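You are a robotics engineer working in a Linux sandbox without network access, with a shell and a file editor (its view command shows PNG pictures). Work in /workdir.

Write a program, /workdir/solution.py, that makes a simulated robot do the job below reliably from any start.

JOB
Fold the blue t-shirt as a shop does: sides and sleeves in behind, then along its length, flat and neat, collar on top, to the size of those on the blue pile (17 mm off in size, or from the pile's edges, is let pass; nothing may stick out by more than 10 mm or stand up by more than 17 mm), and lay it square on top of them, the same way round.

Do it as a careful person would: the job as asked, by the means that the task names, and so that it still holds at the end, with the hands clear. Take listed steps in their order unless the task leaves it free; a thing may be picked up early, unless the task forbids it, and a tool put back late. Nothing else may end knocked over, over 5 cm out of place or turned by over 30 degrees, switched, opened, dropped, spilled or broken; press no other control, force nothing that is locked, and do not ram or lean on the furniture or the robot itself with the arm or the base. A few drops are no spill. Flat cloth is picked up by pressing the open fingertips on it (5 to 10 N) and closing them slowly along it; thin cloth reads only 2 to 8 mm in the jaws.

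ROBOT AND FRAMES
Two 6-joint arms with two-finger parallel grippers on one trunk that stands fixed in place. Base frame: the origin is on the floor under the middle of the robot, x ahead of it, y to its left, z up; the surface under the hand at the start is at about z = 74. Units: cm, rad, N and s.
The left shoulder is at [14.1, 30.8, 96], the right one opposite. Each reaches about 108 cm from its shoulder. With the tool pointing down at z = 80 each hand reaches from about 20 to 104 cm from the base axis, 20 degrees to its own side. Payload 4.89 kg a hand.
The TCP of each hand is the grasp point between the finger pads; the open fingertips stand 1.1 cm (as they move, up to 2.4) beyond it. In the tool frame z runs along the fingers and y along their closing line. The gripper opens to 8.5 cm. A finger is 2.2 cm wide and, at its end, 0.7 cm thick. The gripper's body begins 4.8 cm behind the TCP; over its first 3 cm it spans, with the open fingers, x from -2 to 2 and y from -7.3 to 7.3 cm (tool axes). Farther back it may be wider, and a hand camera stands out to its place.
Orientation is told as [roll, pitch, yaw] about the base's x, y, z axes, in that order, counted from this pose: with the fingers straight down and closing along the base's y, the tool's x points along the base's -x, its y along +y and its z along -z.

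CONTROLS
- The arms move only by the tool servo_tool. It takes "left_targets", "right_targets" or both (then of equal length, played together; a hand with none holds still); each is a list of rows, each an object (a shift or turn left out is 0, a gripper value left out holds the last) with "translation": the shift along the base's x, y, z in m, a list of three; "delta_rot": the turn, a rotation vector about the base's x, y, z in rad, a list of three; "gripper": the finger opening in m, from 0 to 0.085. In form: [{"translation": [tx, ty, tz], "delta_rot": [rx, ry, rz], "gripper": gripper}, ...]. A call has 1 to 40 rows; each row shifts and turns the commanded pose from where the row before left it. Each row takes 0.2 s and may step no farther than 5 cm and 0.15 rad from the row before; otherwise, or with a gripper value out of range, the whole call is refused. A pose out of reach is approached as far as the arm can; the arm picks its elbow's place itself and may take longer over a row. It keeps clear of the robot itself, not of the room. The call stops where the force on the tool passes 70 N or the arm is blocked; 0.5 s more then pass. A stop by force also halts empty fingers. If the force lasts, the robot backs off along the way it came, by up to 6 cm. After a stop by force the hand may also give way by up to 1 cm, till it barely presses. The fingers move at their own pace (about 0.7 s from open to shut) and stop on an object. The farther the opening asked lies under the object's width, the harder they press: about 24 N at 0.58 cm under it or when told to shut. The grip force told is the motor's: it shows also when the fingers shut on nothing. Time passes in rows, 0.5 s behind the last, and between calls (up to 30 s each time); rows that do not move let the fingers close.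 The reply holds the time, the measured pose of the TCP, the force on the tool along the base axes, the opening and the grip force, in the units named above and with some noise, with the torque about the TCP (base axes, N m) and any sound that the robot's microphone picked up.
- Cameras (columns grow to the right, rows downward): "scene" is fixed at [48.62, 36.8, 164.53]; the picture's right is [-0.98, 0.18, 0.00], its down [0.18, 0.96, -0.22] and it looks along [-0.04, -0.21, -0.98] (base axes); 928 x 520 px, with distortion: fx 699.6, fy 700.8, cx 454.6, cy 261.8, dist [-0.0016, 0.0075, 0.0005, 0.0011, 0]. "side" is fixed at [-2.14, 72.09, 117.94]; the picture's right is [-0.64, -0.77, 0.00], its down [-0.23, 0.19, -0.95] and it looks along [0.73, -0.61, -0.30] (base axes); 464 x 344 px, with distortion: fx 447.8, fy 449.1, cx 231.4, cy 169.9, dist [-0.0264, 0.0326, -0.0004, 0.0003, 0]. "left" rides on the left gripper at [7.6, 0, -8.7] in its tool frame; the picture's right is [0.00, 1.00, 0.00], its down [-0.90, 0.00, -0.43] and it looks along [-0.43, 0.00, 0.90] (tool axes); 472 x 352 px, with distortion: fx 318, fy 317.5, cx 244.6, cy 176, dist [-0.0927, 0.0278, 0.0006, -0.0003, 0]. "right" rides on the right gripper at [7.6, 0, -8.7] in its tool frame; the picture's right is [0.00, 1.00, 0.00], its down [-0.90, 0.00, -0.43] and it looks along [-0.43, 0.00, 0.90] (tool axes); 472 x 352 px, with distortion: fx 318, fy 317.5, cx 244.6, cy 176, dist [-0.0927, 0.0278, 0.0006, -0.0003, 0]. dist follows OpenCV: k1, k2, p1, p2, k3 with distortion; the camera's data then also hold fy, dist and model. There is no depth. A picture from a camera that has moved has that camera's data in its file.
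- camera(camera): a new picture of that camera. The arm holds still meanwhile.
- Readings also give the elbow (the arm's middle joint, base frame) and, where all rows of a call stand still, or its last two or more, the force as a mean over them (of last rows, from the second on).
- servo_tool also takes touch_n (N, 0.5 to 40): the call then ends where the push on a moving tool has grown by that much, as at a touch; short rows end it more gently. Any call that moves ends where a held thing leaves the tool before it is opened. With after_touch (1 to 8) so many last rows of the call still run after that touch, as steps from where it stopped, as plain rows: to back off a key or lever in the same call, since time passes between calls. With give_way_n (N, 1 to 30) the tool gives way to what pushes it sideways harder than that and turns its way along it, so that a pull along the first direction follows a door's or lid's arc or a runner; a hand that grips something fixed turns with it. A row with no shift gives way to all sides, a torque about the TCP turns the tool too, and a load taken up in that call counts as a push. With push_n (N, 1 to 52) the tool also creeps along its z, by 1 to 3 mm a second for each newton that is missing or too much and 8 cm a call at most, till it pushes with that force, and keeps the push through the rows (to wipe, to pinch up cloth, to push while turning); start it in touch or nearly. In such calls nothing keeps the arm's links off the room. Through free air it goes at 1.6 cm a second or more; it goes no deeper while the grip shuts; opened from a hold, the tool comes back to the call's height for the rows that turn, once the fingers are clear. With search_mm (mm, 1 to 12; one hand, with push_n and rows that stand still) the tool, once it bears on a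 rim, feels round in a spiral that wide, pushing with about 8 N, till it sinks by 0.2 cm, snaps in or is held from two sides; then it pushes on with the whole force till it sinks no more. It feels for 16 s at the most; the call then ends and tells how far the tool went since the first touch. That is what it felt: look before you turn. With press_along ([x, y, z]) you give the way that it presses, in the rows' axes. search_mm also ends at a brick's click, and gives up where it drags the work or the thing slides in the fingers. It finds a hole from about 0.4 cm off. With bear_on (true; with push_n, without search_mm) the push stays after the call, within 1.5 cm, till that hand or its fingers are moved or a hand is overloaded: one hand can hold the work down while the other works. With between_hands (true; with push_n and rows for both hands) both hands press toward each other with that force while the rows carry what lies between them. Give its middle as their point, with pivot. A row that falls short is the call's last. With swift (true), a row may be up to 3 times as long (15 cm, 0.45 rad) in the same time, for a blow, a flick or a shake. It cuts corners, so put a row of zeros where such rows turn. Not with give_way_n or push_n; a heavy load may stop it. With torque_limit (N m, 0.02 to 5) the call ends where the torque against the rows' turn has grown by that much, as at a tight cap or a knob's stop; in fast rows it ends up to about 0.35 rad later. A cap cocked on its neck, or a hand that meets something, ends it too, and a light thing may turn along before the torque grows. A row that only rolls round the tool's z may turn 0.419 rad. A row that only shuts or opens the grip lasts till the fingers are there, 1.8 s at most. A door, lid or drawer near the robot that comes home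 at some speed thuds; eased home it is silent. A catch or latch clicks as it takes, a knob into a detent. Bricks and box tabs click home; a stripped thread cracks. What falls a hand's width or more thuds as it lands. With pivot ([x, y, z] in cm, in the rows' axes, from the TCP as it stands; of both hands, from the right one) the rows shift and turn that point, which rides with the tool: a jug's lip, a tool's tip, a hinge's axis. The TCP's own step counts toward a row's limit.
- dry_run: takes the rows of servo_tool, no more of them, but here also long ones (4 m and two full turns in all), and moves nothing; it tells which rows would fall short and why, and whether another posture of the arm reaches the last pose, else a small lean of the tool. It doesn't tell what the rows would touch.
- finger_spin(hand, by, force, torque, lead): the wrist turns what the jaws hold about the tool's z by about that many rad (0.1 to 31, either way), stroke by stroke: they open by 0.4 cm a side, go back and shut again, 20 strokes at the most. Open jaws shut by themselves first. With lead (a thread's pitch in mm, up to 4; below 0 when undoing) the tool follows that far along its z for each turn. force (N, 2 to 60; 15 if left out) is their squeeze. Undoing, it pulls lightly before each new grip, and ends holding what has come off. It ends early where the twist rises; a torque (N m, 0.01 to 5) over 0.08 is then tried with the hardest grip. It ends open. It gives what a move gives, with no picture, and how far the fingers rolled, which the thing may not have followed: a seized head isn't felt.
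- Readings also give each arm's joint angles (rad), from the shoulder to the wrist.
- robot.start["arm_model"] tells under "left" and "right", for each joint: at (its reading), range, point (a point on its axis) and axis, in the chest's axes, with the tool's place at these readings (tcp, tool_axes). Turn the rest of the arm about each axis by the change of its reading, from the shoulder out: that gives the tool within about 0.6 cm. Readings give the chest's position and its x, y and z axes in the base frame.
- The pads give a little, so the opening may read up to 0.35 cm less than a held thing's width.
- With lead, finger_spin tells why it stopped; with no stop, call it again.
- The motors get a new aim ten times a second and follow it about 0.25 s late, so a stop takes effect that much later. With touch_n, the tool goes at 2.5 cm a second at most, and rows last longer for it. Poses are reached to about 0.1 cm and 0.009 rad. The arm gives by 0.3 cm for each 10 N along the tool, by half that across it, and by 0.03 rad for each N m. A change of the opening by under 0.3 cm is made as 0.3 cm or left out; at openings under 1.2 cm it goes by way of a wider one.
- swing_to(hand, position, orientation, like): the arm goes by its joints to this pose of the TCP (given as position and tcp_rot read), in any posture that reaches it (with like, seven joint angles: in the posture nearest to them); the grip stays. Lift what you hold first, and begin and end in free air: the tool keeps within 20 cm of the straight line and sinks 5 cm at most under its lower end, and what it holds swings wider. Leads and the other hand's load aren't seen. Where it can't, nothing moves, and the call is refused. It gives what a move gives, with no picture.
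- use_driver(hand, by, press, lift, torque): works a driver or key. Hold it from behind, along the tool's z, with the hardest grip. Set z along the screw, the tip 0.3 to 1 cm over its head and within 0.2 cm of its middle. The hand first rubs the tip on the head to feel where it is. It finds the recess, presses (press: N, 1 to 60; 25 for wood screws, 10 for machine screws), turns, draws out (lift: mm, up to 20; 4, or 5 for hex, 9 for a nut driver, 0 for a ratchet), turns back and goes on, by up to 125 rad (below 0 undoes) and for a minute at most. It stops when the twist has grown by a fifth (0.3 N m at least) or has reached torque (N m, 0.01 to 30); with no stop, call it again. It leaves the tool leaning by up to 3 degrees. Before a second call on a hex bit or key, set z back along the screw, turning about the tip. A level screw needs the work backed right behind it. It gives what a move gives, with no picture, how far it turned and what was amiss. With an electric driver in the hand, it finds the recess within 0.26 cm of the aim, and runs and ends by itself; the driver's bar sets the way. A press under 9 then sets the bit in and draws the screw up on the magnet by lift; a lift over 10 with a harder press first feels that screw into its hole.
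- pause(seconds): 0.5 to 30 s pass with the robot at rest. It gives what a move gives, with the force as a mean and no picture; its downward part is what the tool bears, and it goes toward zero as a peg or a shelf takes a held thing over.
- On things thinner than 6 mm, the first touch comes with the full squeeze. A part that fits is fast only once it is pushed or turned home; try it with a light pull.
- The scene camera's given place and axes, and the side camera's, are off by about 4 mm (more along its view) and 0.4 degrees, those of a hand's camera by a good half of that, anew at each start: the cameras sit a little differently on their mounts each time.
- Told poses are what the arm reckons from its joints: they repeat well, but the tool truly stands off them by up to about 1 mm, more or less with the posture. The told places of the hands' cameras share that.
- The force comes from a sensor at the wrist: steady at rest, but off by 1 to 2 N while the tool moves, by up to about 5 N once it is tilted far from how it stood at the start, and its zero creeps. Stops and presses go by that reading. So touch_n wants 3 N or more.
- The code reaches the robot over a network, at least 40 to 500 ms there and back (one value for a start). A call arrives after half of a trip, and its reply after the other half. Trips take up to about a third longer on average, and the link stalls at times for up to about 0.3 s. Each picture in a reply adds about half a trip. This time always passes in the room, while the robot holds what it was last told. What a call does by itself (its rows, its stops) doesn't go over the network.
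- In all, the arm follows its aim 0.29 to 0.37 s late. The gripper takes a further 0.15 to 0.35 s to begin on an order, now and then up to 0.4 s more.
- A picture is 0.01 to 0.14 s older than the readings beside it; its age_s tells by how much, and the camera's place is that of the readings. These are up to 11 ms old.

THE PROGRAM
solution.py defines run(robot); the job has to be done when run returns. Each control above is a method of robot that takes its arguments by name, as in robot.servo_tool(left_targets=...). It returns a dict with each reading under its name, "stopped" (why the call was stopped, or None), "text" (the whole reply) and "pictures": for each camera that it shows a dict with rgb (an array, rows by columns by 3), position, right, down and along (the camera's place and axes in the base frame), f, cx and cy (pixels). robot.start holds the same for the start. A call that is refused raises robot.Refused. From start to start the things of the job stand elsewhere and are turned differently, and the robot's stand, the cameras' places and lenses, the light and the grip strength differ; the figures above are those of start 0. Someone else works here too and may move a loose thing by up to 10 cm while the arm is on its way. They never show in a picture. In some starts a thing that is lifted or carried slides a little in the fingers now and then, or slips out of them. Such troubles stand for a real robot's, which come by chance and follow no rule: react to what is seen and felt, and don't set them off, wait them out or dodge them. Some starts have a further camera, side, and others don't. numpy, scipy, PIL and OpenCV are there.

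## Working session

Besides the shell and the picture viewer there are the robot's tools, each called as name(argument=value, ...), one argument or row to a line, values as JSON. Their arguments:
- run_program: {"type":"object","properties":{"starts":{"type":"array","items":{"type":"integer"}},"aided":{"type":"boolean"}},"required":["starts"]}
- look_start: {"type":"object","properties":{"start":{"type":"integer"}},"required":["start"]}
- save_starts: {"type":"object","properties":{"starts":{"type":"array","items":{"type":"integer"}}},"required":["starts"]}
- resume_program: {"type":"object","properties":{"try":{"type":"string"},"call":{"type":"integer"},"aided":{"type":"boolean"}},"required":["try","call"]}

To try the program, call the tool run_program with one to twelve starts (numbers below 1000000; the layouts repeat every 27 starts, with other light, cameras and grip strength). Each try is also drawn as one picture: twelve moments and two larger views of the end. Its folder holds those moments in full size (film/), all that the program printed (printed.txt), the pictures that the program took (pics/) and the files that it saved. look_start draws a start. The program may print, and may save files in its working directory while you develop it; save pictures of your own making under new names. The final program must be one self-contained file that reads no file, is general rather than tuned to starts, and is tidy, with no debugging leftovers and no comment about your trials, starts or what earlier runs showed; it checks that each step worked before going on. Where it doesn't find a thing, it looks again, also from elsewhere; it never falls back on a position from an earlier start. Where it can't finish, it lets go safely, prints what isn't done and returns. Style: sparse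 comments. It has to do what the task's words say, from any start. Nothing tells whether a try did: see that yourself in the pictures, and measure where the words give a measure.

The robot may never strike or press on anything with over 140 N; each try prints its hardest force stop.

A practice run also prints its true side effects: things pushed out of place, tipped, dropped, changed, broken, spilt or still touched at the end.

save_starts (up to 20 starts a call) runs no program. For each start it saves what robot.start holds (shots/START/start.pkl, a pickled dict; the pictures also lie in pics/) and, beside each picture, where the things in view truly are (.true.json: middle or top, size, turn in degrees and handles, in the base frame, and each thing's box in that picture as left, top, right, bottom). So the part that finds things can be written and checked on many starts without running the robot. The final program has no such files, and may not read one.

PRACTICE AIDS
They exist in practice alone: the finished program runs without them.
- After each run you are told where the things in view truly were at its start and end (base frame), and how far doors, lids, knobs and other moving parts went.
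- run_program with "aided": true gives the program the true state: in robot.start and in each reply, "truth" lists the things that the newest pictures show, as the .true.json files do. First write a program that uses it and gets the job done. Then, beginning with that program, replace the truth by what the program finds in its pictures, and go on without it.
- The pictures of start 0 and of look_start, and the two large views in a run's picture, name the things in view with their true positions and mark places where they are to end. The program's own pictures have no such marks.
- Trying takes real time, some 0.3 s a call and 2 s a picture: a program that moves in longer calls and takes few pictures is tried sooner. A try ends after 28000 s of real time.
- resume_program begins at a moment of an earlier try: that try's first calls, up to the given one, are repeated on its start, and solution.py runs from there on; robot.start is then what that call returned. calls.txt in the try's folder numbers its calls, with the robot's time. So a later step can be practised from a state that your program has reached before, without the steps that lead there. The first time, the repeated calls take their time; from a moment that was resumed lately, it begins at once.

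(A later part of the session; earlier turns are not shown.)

View /workdir/tmp/s1.png

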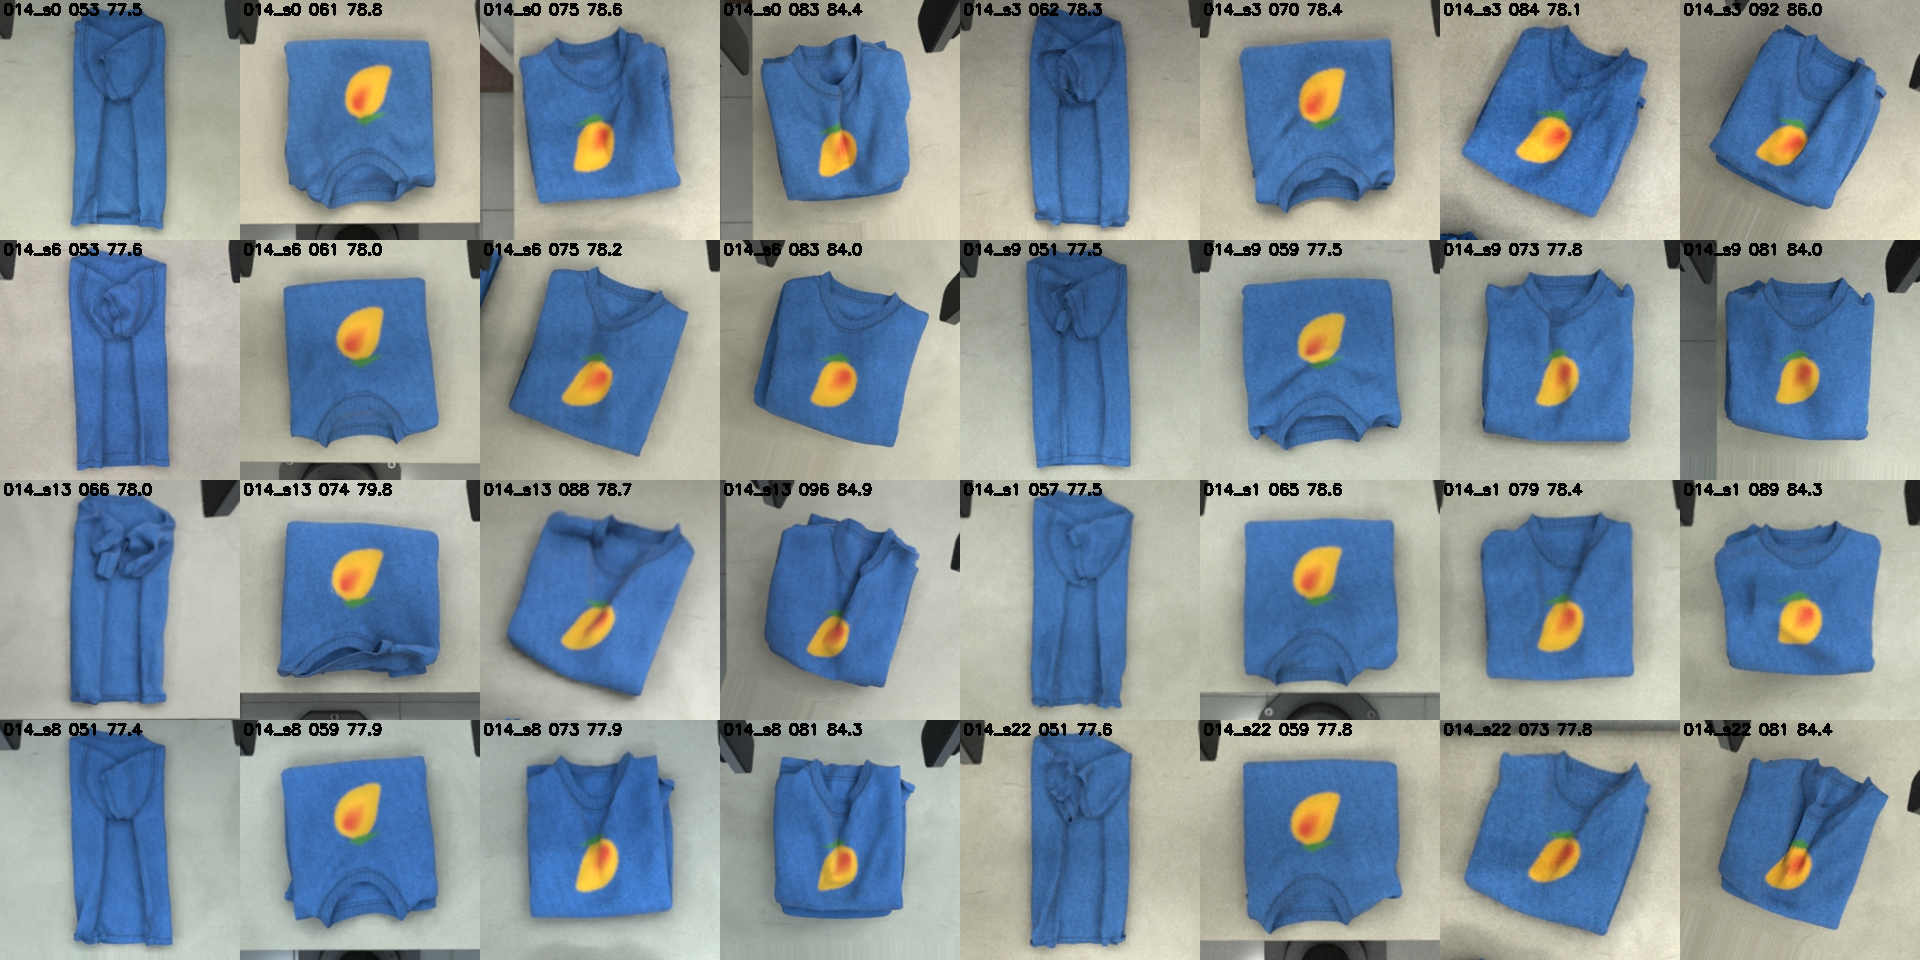

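View /workdir/tmp/s2.png

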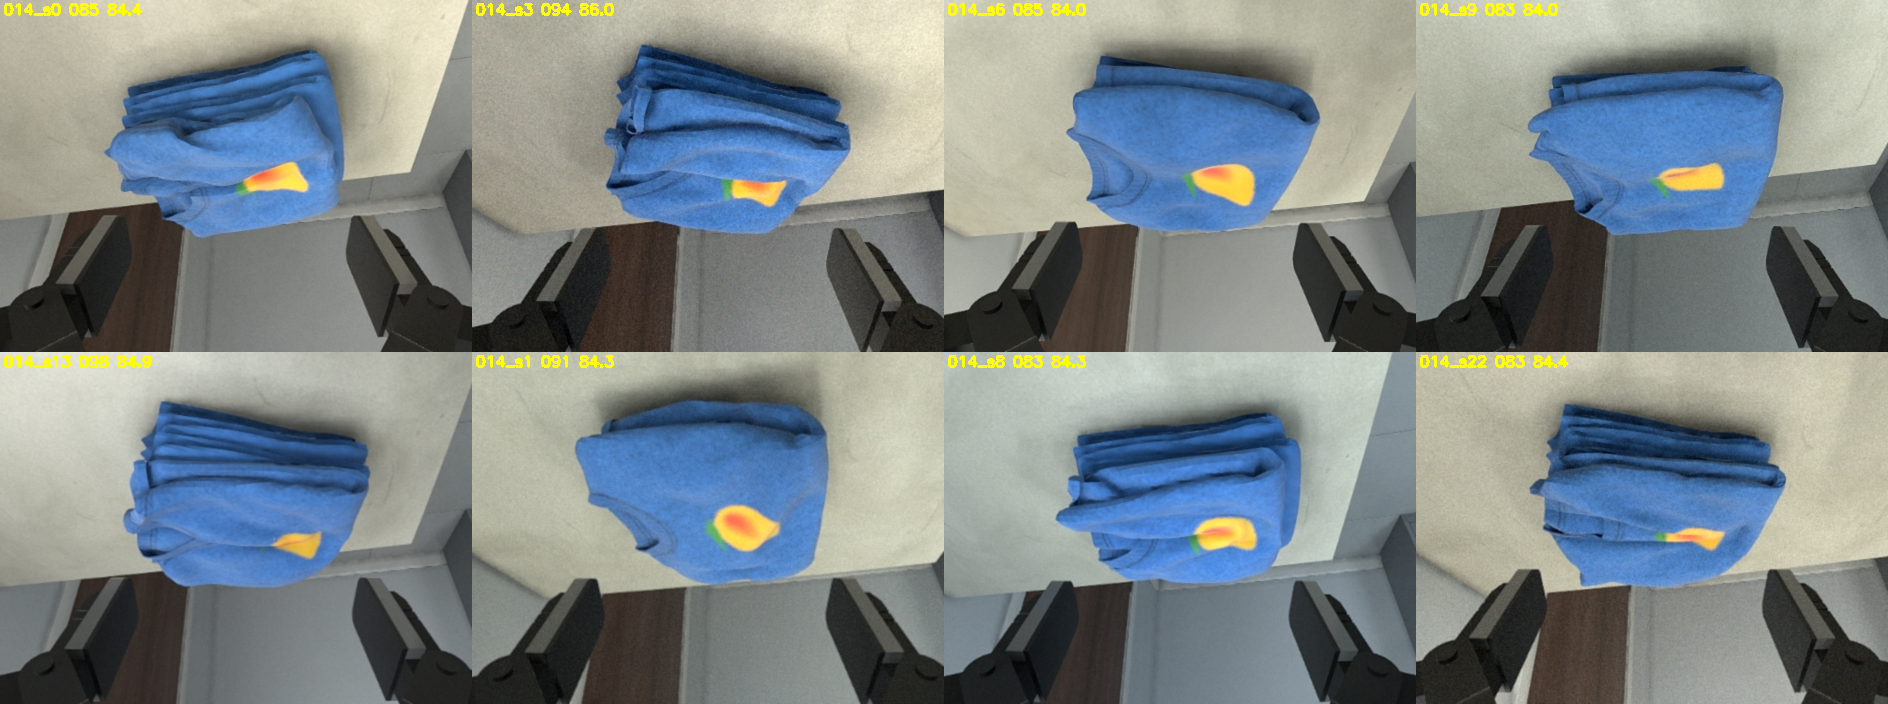

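```bash
cd /workdir; wc -l src/*; cat src/c_job.py
```

```text
  303 src/a_rig.py
  163 src/b_sight.py
  486 src/c_job.py
   52 src/dev.py
    5 src/mk.sh
  103 src/mock.py
   18 src/v1.py
   39 src/view.py
 1169 total


SHIRT_LENGTH = 42.5
DIP = True
SIDE_ALLOWANCE = 0.1
LENGTH_ALLOWANCE = 1.2
LENGTH_FOLD = dict(bite=2.7, opening=4.0, tilt=0.8, land=2.2)
CROSSING = 8.0
LAG = 0.8
APPROACHES = (0, 1)


class Moved(Trouble):
    pass


def stances(across, twists=(0.0,)):
    """(cost, R) for tools that close about along across, upright or leant about that line."""
    for twist, lean, half in itertools.product(twists, np.arange(-4, 5), (0, np.pi)):
        yaw = wrap(bearing(across) - np.pi / 2 + twist + half)
        yield abs(twist) + 0.25 * abs(lean) + 0.08 * abs(yaw), spin(UP, yaw) @ DOWN @ spin([0, 1, 0], 0.16 * lean)


def pinch_job(xy, inward, opening, twists):
    """Ways that pinch the cloth at xy and lift it."""
    job = []
    for cost, R in stances(inward, twists):
        p, _ = footing(xy, R)
        job.append((cost, [footing(xy, R, opening), (p, R), (p + 7 * UP, R)]))
    return job


def fold_job(edge, inward, crease, drift=0.0, bite=2.5, opening=3.5, tilt=0.5, land=1.3):
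    """Ways that pinch the cloth's edge and lay it over about a crease that far inside it."""
    grip, arm = edge + bite * inward, crease - bite
    axis = cross(at(inward, 0), -UP)
    job = []
    for (cost, R), less, out in itertools.product(stances(inward), (0, 0.3, 0.6), (0, 0.12, 0.24)):
        R = spin(axis, out) @ R
        way = [footing(grip - opening / 2 * inward, R, opening), footing(grip - 0.15 * inward, R)]
        for s in np.linspace(0, 1, 7)[1:]:
            along = arm * (1 - np.cos(np.pi * s) * (0.75 + 0.25 * abs(np.cos(np.pi * s))))
            z = TABLE + 1.1 * abs(R[2, 0]) + 0.8 * arm * np.sin(np.pi * s) + land * s
            way.append(tip_pose(at(grip + along * inward + min(2 * s, 1) * drift, z), spin(axis, (tilt - less - out) * s) @ R))
        p, S = way[-1]
        way += [(p + at(0.3 * inward, 0.7), S), (p + at(1.0 * inward, 1.0) - 4.5 * S[:, 2], S)]
        job.append((cost + 2 * less + 10 * out, way))
    return job


def lies_flat(patch, shirt):
    shoulders = patch.extent(shirt, 1, 1, [-12, -7.5, -4, 4, 7.5, 12]) / SHIRT_LENGTH
    sleeves = [patch.extent(shirt, 0, side, np.arange(26, 34)).max() for side in (1, -1)]
    log("flat?", shirt.width, shirt.length, shoulders, np.array(sleeves), patch.area)  #D
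    return (patch.motif is None and shirt.width > 0.715 * SHIRT_LENGTH and min(sleeves) > 0.46 * SHIRT_LENGTH
            and (shoulders > [0.885, 0.925, 0.965, 0.965, 0.925, 0.885]).all())


class Folder:
    def __init__(self, robot):
        self.rig = Rig(robot)
        self.edge = self.pile = self.spot = self.seen_at = None
        self.plain = {}

    # Looking

    def plan(self, hand, middle, z, hide_pile=True, **size):
        rig = self.rig
        pic = rig.picture(hand)
        blocks = finger_blocks(rig.pose(hand), rig.last[hand + "_opening"])
        if hide_pile and self.pile:
            blocks.append(np.array([at(xy, h) for xy in self.pile.corners(1.2) for h in (TABLE, self.pile.top)]))
        plan = Plan(pic, unhidden(pic, blocks), middle, z, self.plain.get(hand), **size)
        self.plain[hand] = plan.plain
        return plan

    def viewpoint(self, hand, target, height, ahead=AHEAD):
        """(how far it stands back, pose) of the nearest view from above that the hand can take."""
        home = unit(self.rig.arm[hand].base[:2] - target)
        for back in sorted(np.arange(-20, 70, 2.0), key=abs):
            p, R = camera_pose(at(target + back * home, TABLE + height), at(target + 0.12 * height * ahead, TABLE), ahead)
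            if all(self.rig.balls(hand, (p + d * at(-home, 1), R)) is not None for d in (-1, 1)):
                return abs(back), (p, R)
        return np.inf, self.rig.home(hand)

    def look(self, target, height, z, ahead=AHEAD, **options):
        """Looks down on a place with one hand while the other keeps out of the way."""
        views = {hand: self.viewpoint(hand, target, height, ahead) for hand in HANDS}
        hand = min(HANDS, key=lambda h: views[h][0] - 0.1 * SIDE[h] * (target[1] + 12))
        other = HANDS[hand == "left"]
        self.rig.travel({hand: views[hand][1], other: self.rig.home(other, target[1])}, grip=OPEN)
        return self.plan(hand, target, z, **options)

    def find(self, guess, height, z, what="shirt", **options):
        """The patch of cloth nearest to guess, looked at again from elsewhere till all of it shows."""
        for rise, shift in ((0, (0, 0)), (4, (0, 0)), (10, (4, -6)), (16, (-4, 8))):
            patches = self.look(guess + shift, min(height + rise, 72), z, **options).patches()
            if patches:
                patch = min(patches, key=lambda p: norm(p.middle - guess))
                if patch.whole:
                    return patch
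                guess = patch.middle
        if not patches:
            raise Trouble(f"the {what} is not to be seen")
        return patch

    def shirt(self, height=62.0, z=0.4, **options):
        patch = self.find(self.seen_at, height, TABLE + z, **options)
        self.seen_at = patch.middle
        return patch

    def survey(self):
        """Finds the table's near edge, the pile and the loose shirt."""
        things, edges = [], []
        for out, left, right in ((0, 50, -10), (34, 50, -10), (22, 85, 20), (22, 5, -60)):
            x = max(38.0, self.edge + out) if self.edge else 38.0 + out / 2
            places = {"left": np.array([x, left]), "right": np.array([x, right])}
            self.rig.travel({hand: self.viewpoint(hand, places[hand], 62.0)[1] for hand in HANDS}, grip=OPEN)
            for hand in HANDS:
                edges.append(self.plan(hand, places[hand] + [12, 0], TABLE, half=48, cell=0.4).near_edge())
                things += self.plan(hand, places[hand] + [12, 0], TABLE + 4, half=56, cell=0.3).patches()
            log("survey", np.array(edges), [(np.round(t.middle).tolist(), int(t.area), bool(t.whole), t.motif is not None, round(float(t.squareness), 2)) for t in things])  #D
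            if max(edges)[0] > 0.1:
                self.edge = max(edges)[1]
                self.rig.wall = self.edge + FREE_DEPTH
            pile = max((t for t in things if t.motif is not None), key=lambda t: t.squareness + t.whole, default=None)
            loose = [t for t in things if pile and norm(t.middle - pile.middle) > 17]
            if self.edge and loose:
                self.seen_at = max(loose, key=lambda t: t.area).middle
                self.measure_pile(pile.middle)
                y = min(0.0, self.pile.corners()[:, 1].min() - 29)
                clear_of_arms = 18 + np.sqrt(max(29 ** 2 - max(30 - abs(y), 0) ** 2, 16 ** 2))
                self.spot = np.array([max(self.edge + np.interp(self.edge, (34, 44), (5, 2.5)), clear_of_arms), y])
                log("edge, spot", self.edge, self.spot)  #D
                return
        raise Trouble("the table, the pile and the shirt were not all found")

    def measure_pile(self, guess):
        """Measures the pile's top shirt; its height comes from two views of its motif."""
        def view(target, height, z, **options):
            patch = self.find(target, height, z, "pile", hide_pile=False, **options)
            if patch.motif is None:
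                raise Trouble("the pile's top shirt doesn't show")
            return patch

        if self.pile is None:
            aside = self.look(guess + [0, -16], 50.0, TABLE + 5, hide_pile=False).patches()
            above = view(guess, 50.0, TABLE + 5)
            aside = [p for p in aside if p.motif is not None and norm(p.motif - above.motif) < 6]
            if not aside:
                raise Trouble("the pile's height can't be told")
            top = crossing(above, aside[0])[2]
            box = above.box(above.middle - above.motif)
        else:
            top, box = self.pile.top, self.pile
        for _ in range(3):
            patch = view(box.middle, top - TABLE + 34, top - 1, ahead=box.along if box.along[0] > 0 else -box.along)
            before, box = box, patch.box(patch.middle - patch.motif)
            if norm(box.middle - before.middle) < 3:
                break
        box.top = top
        self.pile = box
        self.rig.pile = Box(box.middle, box.along, box.width + 1.5, box.length + 1.5, top)
        log("pile", box.middle, np.degrees(bearing(box.along)), box.width, box.length, top, box.local(patch.motif))  #D

    def unmoved(self, patch, hand, xy):
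        """Tells whether the cloth under the hand still lies as it did in patch."""
        plan = self.plan(hand, xy, patch.plan.z, half=10)
        near = plan.seen & (norm(plan.xy - xy) < 5.5)
        changed = (plan.cloth != (patch.plan.sample(patch.mask, plan.xy) > 0.5))[near]
        log("changed", float(changed.mean()) if changed.size else None, changed.size)  #D
        return changed.sum() <= 0.3 * changed.size

    # Handling

    def grasp(self, ways, opening, patch=None, push=6.0, high=0.25):
        """Presses the open fingertips on the first pose of each way and shuts them on the way to the second."""
        rig = self.rig
        others = {h: rig.home(h, way[0][0][1]) for way in ways.values() for h in HANDS if h not in ways}
        rig.travel({**others, **{h: (way[0][0] + 6 * UP, way[0][1]) for h, way in ways.items()}}, grip=opening)
        if patch and not all(self.unmoved(patch, h, way[1][0][:2]) for h, way in list(ways.items())[:1]):
            if norm(self.shirt().middle - patch.middle) > 1.2:
                raise Moved("the shirt was moved")
            return self.grasp(ways, opening, None, push, high)
        zero = {h: rig.push(h) for h in ways}
        rig.move({h: [(way[0][0] + (high + d) * UP, way[0][1]) for d in (0.8, 0)] for h, way in ways.items()}, speed=2.5)
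        widths = np.linspace(opening, 0, 6)
        rows = {}
        for h, ((p, R), (q, _), *_) in ways.items():
            down = np.clip(0.03 * (push - rig.push(h) + zero[h]), -0.8, 0.2)
            tips = np.linspace(p + tip_length(opening) * R[:, 2], q + tip_length(0) * R[:, 2], 6)
            shifts = np.diff(tips - tip_length(widths)[:, None] * R[:, 2], axis=0) + 1e-3 * UP
            rows[h] = [{"translation": [0, 0, -down / 100]},
                       *({"translation": (d / 100).tolist(), "gripper": w / 100} for d, w in zip(shifts, widths[1:])), STILL]
        rig.servo(rows)
        if all(map(rig.holds, ways)):
            return True
        self.let_go(ways)
        return False

    def let_go(self, hands=HANDS):
        rig = self.rig
        poses = {h: rig.pose(h) for h in hands}
        rig.move({h: [(p + d * UP, R) for d in (0.1, 0.2, 0.3, 0.4, 6)] for h, (p, R) in poses.items()}, grip=4.0)

    def set_down(self):
        """Lowers what the hands still hold to the table and lets it go."""
        rig = self.rig
        holding = [h for h in HANDS if rig.holds(h)]
        if holding:
            rig.move({h: [(at(p, min(p[2], TABLE + 8)), R)] for h in holding for p, R in [rig.pose(h)]})
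            self.let_go(holding)

    def carry(self, ways, speed, **options):
        """Moves hands that hold cloth and checks that they still do."""
        arrived = self.rig.move(ways, speed, **options)
        if not all(map(self.rig.holds, ways)) or not (arrived or "touch_n" in options):
            self.set_down()
            raise Trouble("the shirt slipped from the fingers or the arm was stopped")

    def release(self, ways, opening=3.0):
        """Opens the fingers at the last but one pose of each way and draws them away to the last."""
        self.rig.move({h: [self.rig.pose(h), *[way[-2]] * 4, way[-1]] for h, way in ways.items()}, speed=2.5, grip=opening)

    def stroke(self, jobs, patch, opening=3.5, speed=3.0, high=0.25):
        ways = self.rig.choose(jobs)
        if ways is None:
            raise Trouble("the hands can't reach the fold")
        if self.grasp(ways, opening, patch, high=high):
            self.carry({h: way[2:-2] for h, way in ways.items()}, speed)
            self.release(ways)

    def slide(self, box, path, turn=0.0, thick=3.0):
        """Presses on cloth with open fingers and slides it, turning it by turn, with its middle along path."""
        rig = self.rig
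        shares = np.cumsum(norm(np.diff([box.middle, *path], axis=0)) + 0.1)
        shares /= shares[-1]
        best = np.inf, None, None
        for hand, back, side, start in itertools.product(HANDS, (0, 3, 6), (0, 1), np.arange(-6, 7) * np.pi / 6):
            whole = turn - side * 2 * np.pi * np.sign(turn)
            yaw = rig.arm[hand].swing(at(path[-1], 0), DOWN) + start - whole
            cost = 0.1 * back + 0.4 * abs(whole) + 0.03 * abs(start + whole / -2) - 0.004 * SIDE[hand] * path[-1][1]
            way = []
            for xy, share in zip([box.middle, *path], [0, *shares]):
                p = at(xy - back * heading(bearing(box.along) + whole * share), TABLE + 2.2)
                if cost >= best[0] or abs(yaw + whole * share - rig.arm[hand].swing(p, DOWN)) > 2.8:
                    break
                p, R = rig.reaching(hand, p, spin(UP, yaw + whole * share) @ DOWN)
                if rig.balls(hand, (p, R)) is None:
                    break
                cost += np.arccos(min(-R[2, 2], 1)) / len(path) + 4 * abs(R[2, 1])
                way.append((p, R))
            if len(way) > len(path) and cost < best[0]:
                best = cost, hand, way
        _, hand, way = best
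        if way is None:
            raise Trouble("the shirt can't be slid to its place")
        log("slide", hand, best[0], box.middle, np.array(path[-1]), turn)  #D
        (p, R), other = way[0], HANDS[hand == "left"]
        clear = SIDE[other] * max(SIDE[other] * q[1] for q, _ in way)
        rig.travel({hand: (at(p, TABLE + thick + 2), R), other: rig.home(other, clear)}, grip=OPEN)
        rig.move({hand: [(at(p, TABLE + 0.5), R)]}, speed=0.4, touch_n=3)
        z = rig.pose(hand)[0][2]
        rig.move({hand: [(at(q, z), S) for q, S in way[1:]]}, speed=3.0, push_n=4.0, press_along=[0, 0, -1])
        p, R = rig.pose(hand)
        rig.move({hand: [(p + 9 * UP, R)]})
        self.seen_at = np.array(path[-1])

    # Spreading

    def hang_and_lay(self, way, length, dip=False):
        """Lifts the shirt with both hands, draws it taut and lays it down with a sweep along way * x."""
        rig = self.rig
        held = {h: rig.pose(h) for h in HANDS}
        line = (held["left"][0] - held["right"][0])[:2]
        yaws = {h: np.clip(wrap(yaw_of(R) + np.pi / 2 - bearing(line)), -2.2, 2.2) for h, (_, R) in held.items()}
        near, y = self.spot
        end = near + (2 if way < 0 else length + 4)
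        begin, top = end - way * (length + 9), TABLE + length + 5

        def both(x, z, span, lean=0.0):
            keys = {}
            for h in HANDS:
                for back in np.arange(0, 30):
                    p = np.array([x + back * np.sign(60 - x), y + SIDE[h] * span / 2, z])
                    keys[h] = rig.reaching(h, p, pointing([lean, 0, -1], yaws[h]))
                    if rig.balls(h, keys[h]) is not None:
                        break
            if abs(keys["left"][0][0] - keys["right"][0][0]) > 0.5:
                return both(max((key[0][0] for key in keys.values()), key=lambda k: abs(k - x)), z, span, lean)
            return keys

        def follow(*keys, speed=4.4, **options):
            self.carry({h: [key[h] for key in keys] for h in HANDS}, speed, **options)

        x = np.clip(near + 18 if dip else begin, 50, 78)
        follow({h: rig.reaching(h, p + 14 * UP, R) for h, (p, R) in held.items()}, both(x, top, norm(line)), speed=4.8)
        follow({h: (at([p[0], y + SIDE[h] * 24], p[2]), R) for h in HANDS for p, R in [rig.pose(h)]}, speed=0.35, touch_n=3.5)
        span = norm(rig.pose("left")[0] - rig.pose("right")[0]) - 0.8
        log("span", span)  #D
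        keys = [both(x + 4, top - 5, span), both(begin - 2, top - 25, span, -0.1)] if dip else []
        keys += [both(begin, top, span), both(begin + way * 4, top - 5, span),
                 both(begin + way * (0.55 * length + 4), top - 5 - length / 2, span, -way * 0.2),
                 both(end - way * 4, TABLE + 5, span, -way * 0.5), both(end, TABLE + 3, span, -way * 0.5)]
        follow(*keys)
        rig.servo({h: [dict(STILL, gripper=0.035), STILL, STILL] for h in HANDS})
        rig.move({h: [key] for h, key in both(end + way * 3, TABLE + 9, span, -way * 0.5).items()})
        self.seen_at = self.spot + [SHIRT_LENGTH / 2, 0]

    def lay_by(self, patch, spots, way, length, dip=False):
        twists = (0, 0.3, -0.3, 0.6, -0.6, 0.9, -0.9, 1.25, -1.25, 1.57)
        ways = self.rig.choose([pinch_job(xy, inward, 4.0, twists) for xy, inward in spots])
        if ways is None:
            middle = Box(patch.middle, AHEAD)
            goal = np.array([max(patch.middle[0], self.spot[0] + 14), self.spot[1]])
            self.slide(middle, [patch.middle + unit(goal - patch.middle) * min(22, norm(goal - patch.middle))], thick=8)
        elif self.grasp(ways, 4.0, patch):
            if way is None:
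                line = (ways["left"][1][0] - ways["right"][1][0])[:2]
                body_ahead = perp(line) @ (patch.middle - ways["right"][1][0][:2]) < 0
                way = -1 if body_ahead == (patch.motif is None) else 1
            self.hang_and_lay(way, length, dip and way < 0)

    def spread(self):
        """Lays the shirt out flat on its front; gives its patch and box."""
        for attempt in range(8):
            patch = self.shirt(50.0, 0.8) if attempt == 0 else self.shirt(64.0)
            fit, hem = patch.hem()
            log("spread", attempt, patch.area, fit, patch.motif)  #D
            try:
                if fit > 0.895:
                    shirt = patch.spread(hem)
                    if lies_flat(patch, shirt) and shirt.along[0] > 0.9:
                        return patch, shirt
                    spots = [(patch.corner(hem, side) - 1.9 * side * hem.across + 1.1 * hem.along, hem.along) for side in (1, -1)]
                    self.lay_by(patch, spots, None, SHIRT_LENGTH - 3.5, DIP)
                else:
                    spots = [(tip + 0.7 * patch.inward(tip), patch.inward(tip)) for tip in patch.ends()]
                    self.lay_by(patch, spots, 1, SHIRT_LENGTH - 4.5)
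            except Trouble as trouble:
                log("trouble", str(trouble))  #D
        raise Trouble("the shirt could not be spread")

    # Folding

    def fold_side(self, patch, shirt, side, crease):
        """Folds one side with its sleeve in, about a line that far from the shirt's middle."""
        rows = np.array([0.047, 0.745]) * SHIRT_LENGTH
        for attempt in range(4):
            beyond = patch.extent(shirt, 0, side, rows) - crease
            log("beyond", side, beyond)  #D
            jobs = [fold_job(shirt.place(side * (crease + b), v), -side * shirt.across, b) for v, b in zip(rows, beyond) if b > 3]
            if not jobs:
                return patch
            if attempt < 3:
                self.stroke(jobs, patch)
                self.seen_at = shirt.place(0, SHIRT_LENGTH / 2)
                patch = self.shirt(58.0)
        raise Trouble("a side of the shirt could not be folded in")

    def fold_sides(self, patch, shirt):
        width = self.pile.width
        patch = self.fold_side(patch, shirt, 1, width / 2 + SIDE_ALLOWANCE)
        rows = np.linspace(0.07, 0.82, 30) * SHIRT_LENGTH
        slope, first = np.polyfit(rows, patch.extent(shirt, 0, 1, rows), 1)
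        log("first crease", slope, first)  #D
        shirt = Box(shirt.place(first - width / 2, 0), shirt.along + slope * shirt.across)
        patch = self.fold_side(patch, shirt, -1, width / 2 + SIDE_ALLOWANCE - 0.2)
        return patch, patch.box(shirt.along)

    def fold_length(self, patch, strip):
        """Folds the collar's half over the hem's, which brings the front up."""
        crease = strip.length / 2 - self.pile.length - LENGTH_ALLOWANCE
        for _ in range(3):
            log("strip", strip.middle, np.degrees(bearing(strip.along)), strip.width, strip.length)  #D
            jobs = []
            for side in (1, -1):
                u = side * (strip.width / 2 - 1.8)
                edge = patch.extent(strip, 1, 1, u)
                jobs.append(fold_job(strip.place(u, edge), -strip.along, edge - crease, 0.3 * side * strip.across, **LENGTH_FOLD))
            self.stroke(jobs, patch, LENGTH_FOLD["opening"], speed=4.0, high=0.45)
            self.seen_at = strip.place(0, crease - self.pile.length / 2)
            patch = self.shirt(42.0, 1.4)
            if patch.motif is not None:
                return patch, self.package(patch)
            strip = patch.box(strip.along)
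        raise Trouble("the shirt could not be folded along its length")

    def package(self, patch):
        if patch.motif is None:
            raise Trouble("the folded shirt doesn't show its front")
        box = patch.box(patch.middle - patch.motif)
        log("package", box.middle, np.degrees(bearing(box.along)), box.width, box.length, box.local(patch.motif), patch.squareness)  #D
        return box

    # Stacking

    def drag_job(self, box, quarters, bite=3.0, opening=5.0):
        """Ways that pinch the middle of the edge that faces the pile and draw the shirt onto the pile."""
        pile, box = self.pile.turned(quarters), box.turned(quarters)
        grip = box.place(0, bite - box.length / 2)
        end = pile.place(0, bite - box.length / 2 - LAG)
        way_there = unit(end - grip)
        job = []
        for tilt, side in itertools.product((0.35, 0.25, 0.45, 0.55, 0.65), (1, -1)):
            R = pointing(at(np.tan(tilt) * box.along, -1), bearing(box.along) + side * np.pi / 2)
            tips = [at(grip + 0.5 * way_there, TABLE + 4), at(grip + 3.5 * way_there, pile.top + 3),
                    at(grip + (3.5 + 0.8 * CROSSING) * way_there, pile.top + CROSSING),
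                    at(end - 0.55 * CROSSING * way_there, pile.top + CROSSING),
                    at(end - 0.15 * CROSSING * way_there, pile.top + 0.45 * CROSSING), at(end, pile.top + 1.5)]
            for less in (0.0, 0.15, 0.3):
                S = pointing(at(np.tan(min(tilt, 0.35) - less) * pile.along, -1), bearing(pile.along) + side * np.pi / 2)
                way = [footing(grip + (0.5 - opening / 2 * np.cos(tilt)) * box.along, R, opening), footing(grip - 0.3 * box.along, R)]
                way += [tip_pose(tip, R if i < 3 else S) for i, tip in enumerate(tips)]
                p = way[-1][0]
                way += [(p + at(0.45 * pile.along, 0.25), S), (p + at(-1.5 * pile.along, 6), S)]
                job.append((abs(tilt - 0.35) + less + 0.05 * side * bearing(box.along), way))
        return job

    def stage(self, box):
        """(quarters, distance) of the place from which the shirt is drawn: behind the pile, else on its right."""
        for quarters, space in itertools.product(APPROACHES, np.arange(8, 12, 0.5)):
            pile = self.pile.turned(quarters)
            reach = (pile.length + box.turned(quarters).length) / 2 + space
            places = [Box(pile.place(0, reach + d), self.pile.along, box.width, box.length) for d in (-0.5, 1)]
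            if all(self.rig.choose([self.drag_job(place, quarters)]) for place in places):
                return quarters, reach
        raise Trouble("there is no room to draw the shirt onto the pile")

    def line_up(self, patch, box):
        """Turns the folded shirt the pile's way round and slides it round the pile to where it is drawn from."""
        for attempt in range(5):
            quarters, reach = self.stage(box)
            pile = self.pile.turned(quarters)
            u, v = pile.local(box.middle)
            turn = wrap(bearing(self.pile.along) - bearing(box.along))
            log("off stage", quarters, u, v - reach, turn)  #D
            if attempt and abs(u) < 1.2 and abs(turn) < 0.04 and abs(v - reach) < 3:
                ways = self.rig.choose([self.drag_job(box, quarters)])
                if ways:
                    return patch, box, ways
            angle = np.arctan2(u, v)
            first = np.sign(angle) * max(abs(angle) - np.arccos(min(reach / np.hypot(u, v), 1)), 0)
            path = [pile.place(reach * np.sin(a), reach * np.cos(a)) for a in np.linspace(first, 0, 1 + int(abs(first) / 0.2 + 0.8))]
            if abs(turn) > 0.6:
                path = np.linspace(box.middle, box.middle + unit(path[0] - box.middle) * min(16, norm(path[0] - box.middle)), 5)[1:]
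            self.slide(box, list(path), turn)
            if attempt == 0:
                self.measure_pile(pile.middle)
            patch = self.shirt(42.0, 1.4)
            box = self.package(patch)
        raise Trouble("the folded shirt could not be lined up with the pile")

    def stack(self, patch, box):
        for _ in range(3):
            patch, box, ways = self.line_up(patch, box)
            if self.grasp(ways, 5.0, patch, push=4.0):
                self.carry({h: way[2:-2] for h, way in ways.items()}, 2.5)
                self.release(ways, 4.5)
                return self.check(box.local(patch.motif))
            patch = self.shirt(42.0, 1.4)
            box = self.package(patch)
        raise Trouble("the folded shirt could not be pinched")

    def check(self, motif):
        pile = self.pile
        patch = self.find(pile.middle, pile.top - TABLE + 36, pile.top + 1.4, hide_pile=False, ahead=pile.along)
        box = self.package(patch)
        log("on pile", pile.local(box.middle), np.degrees(wrap(bearing(box.along) - bearing(pile.along))), pile.local(patch.motif) - motif)  #D

    def work(self):
        self.survey()
        patch, shirt = self.spread()
        patch, strip = self.fold_sides(patch, shirt)
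        patch, box = self.fold_length(patch, strip)
        self.stack(patch, box)


def run(robot):
    folder = Folder(robot)
    try:
        folder.work()
    except (Trouble, robot.Refused) as trouble:
        folder.set_down()
        print("Not done:", trouble)
    folder.rig.travel({hand: folder.rig.home(hand) for hand in HANDS})
```

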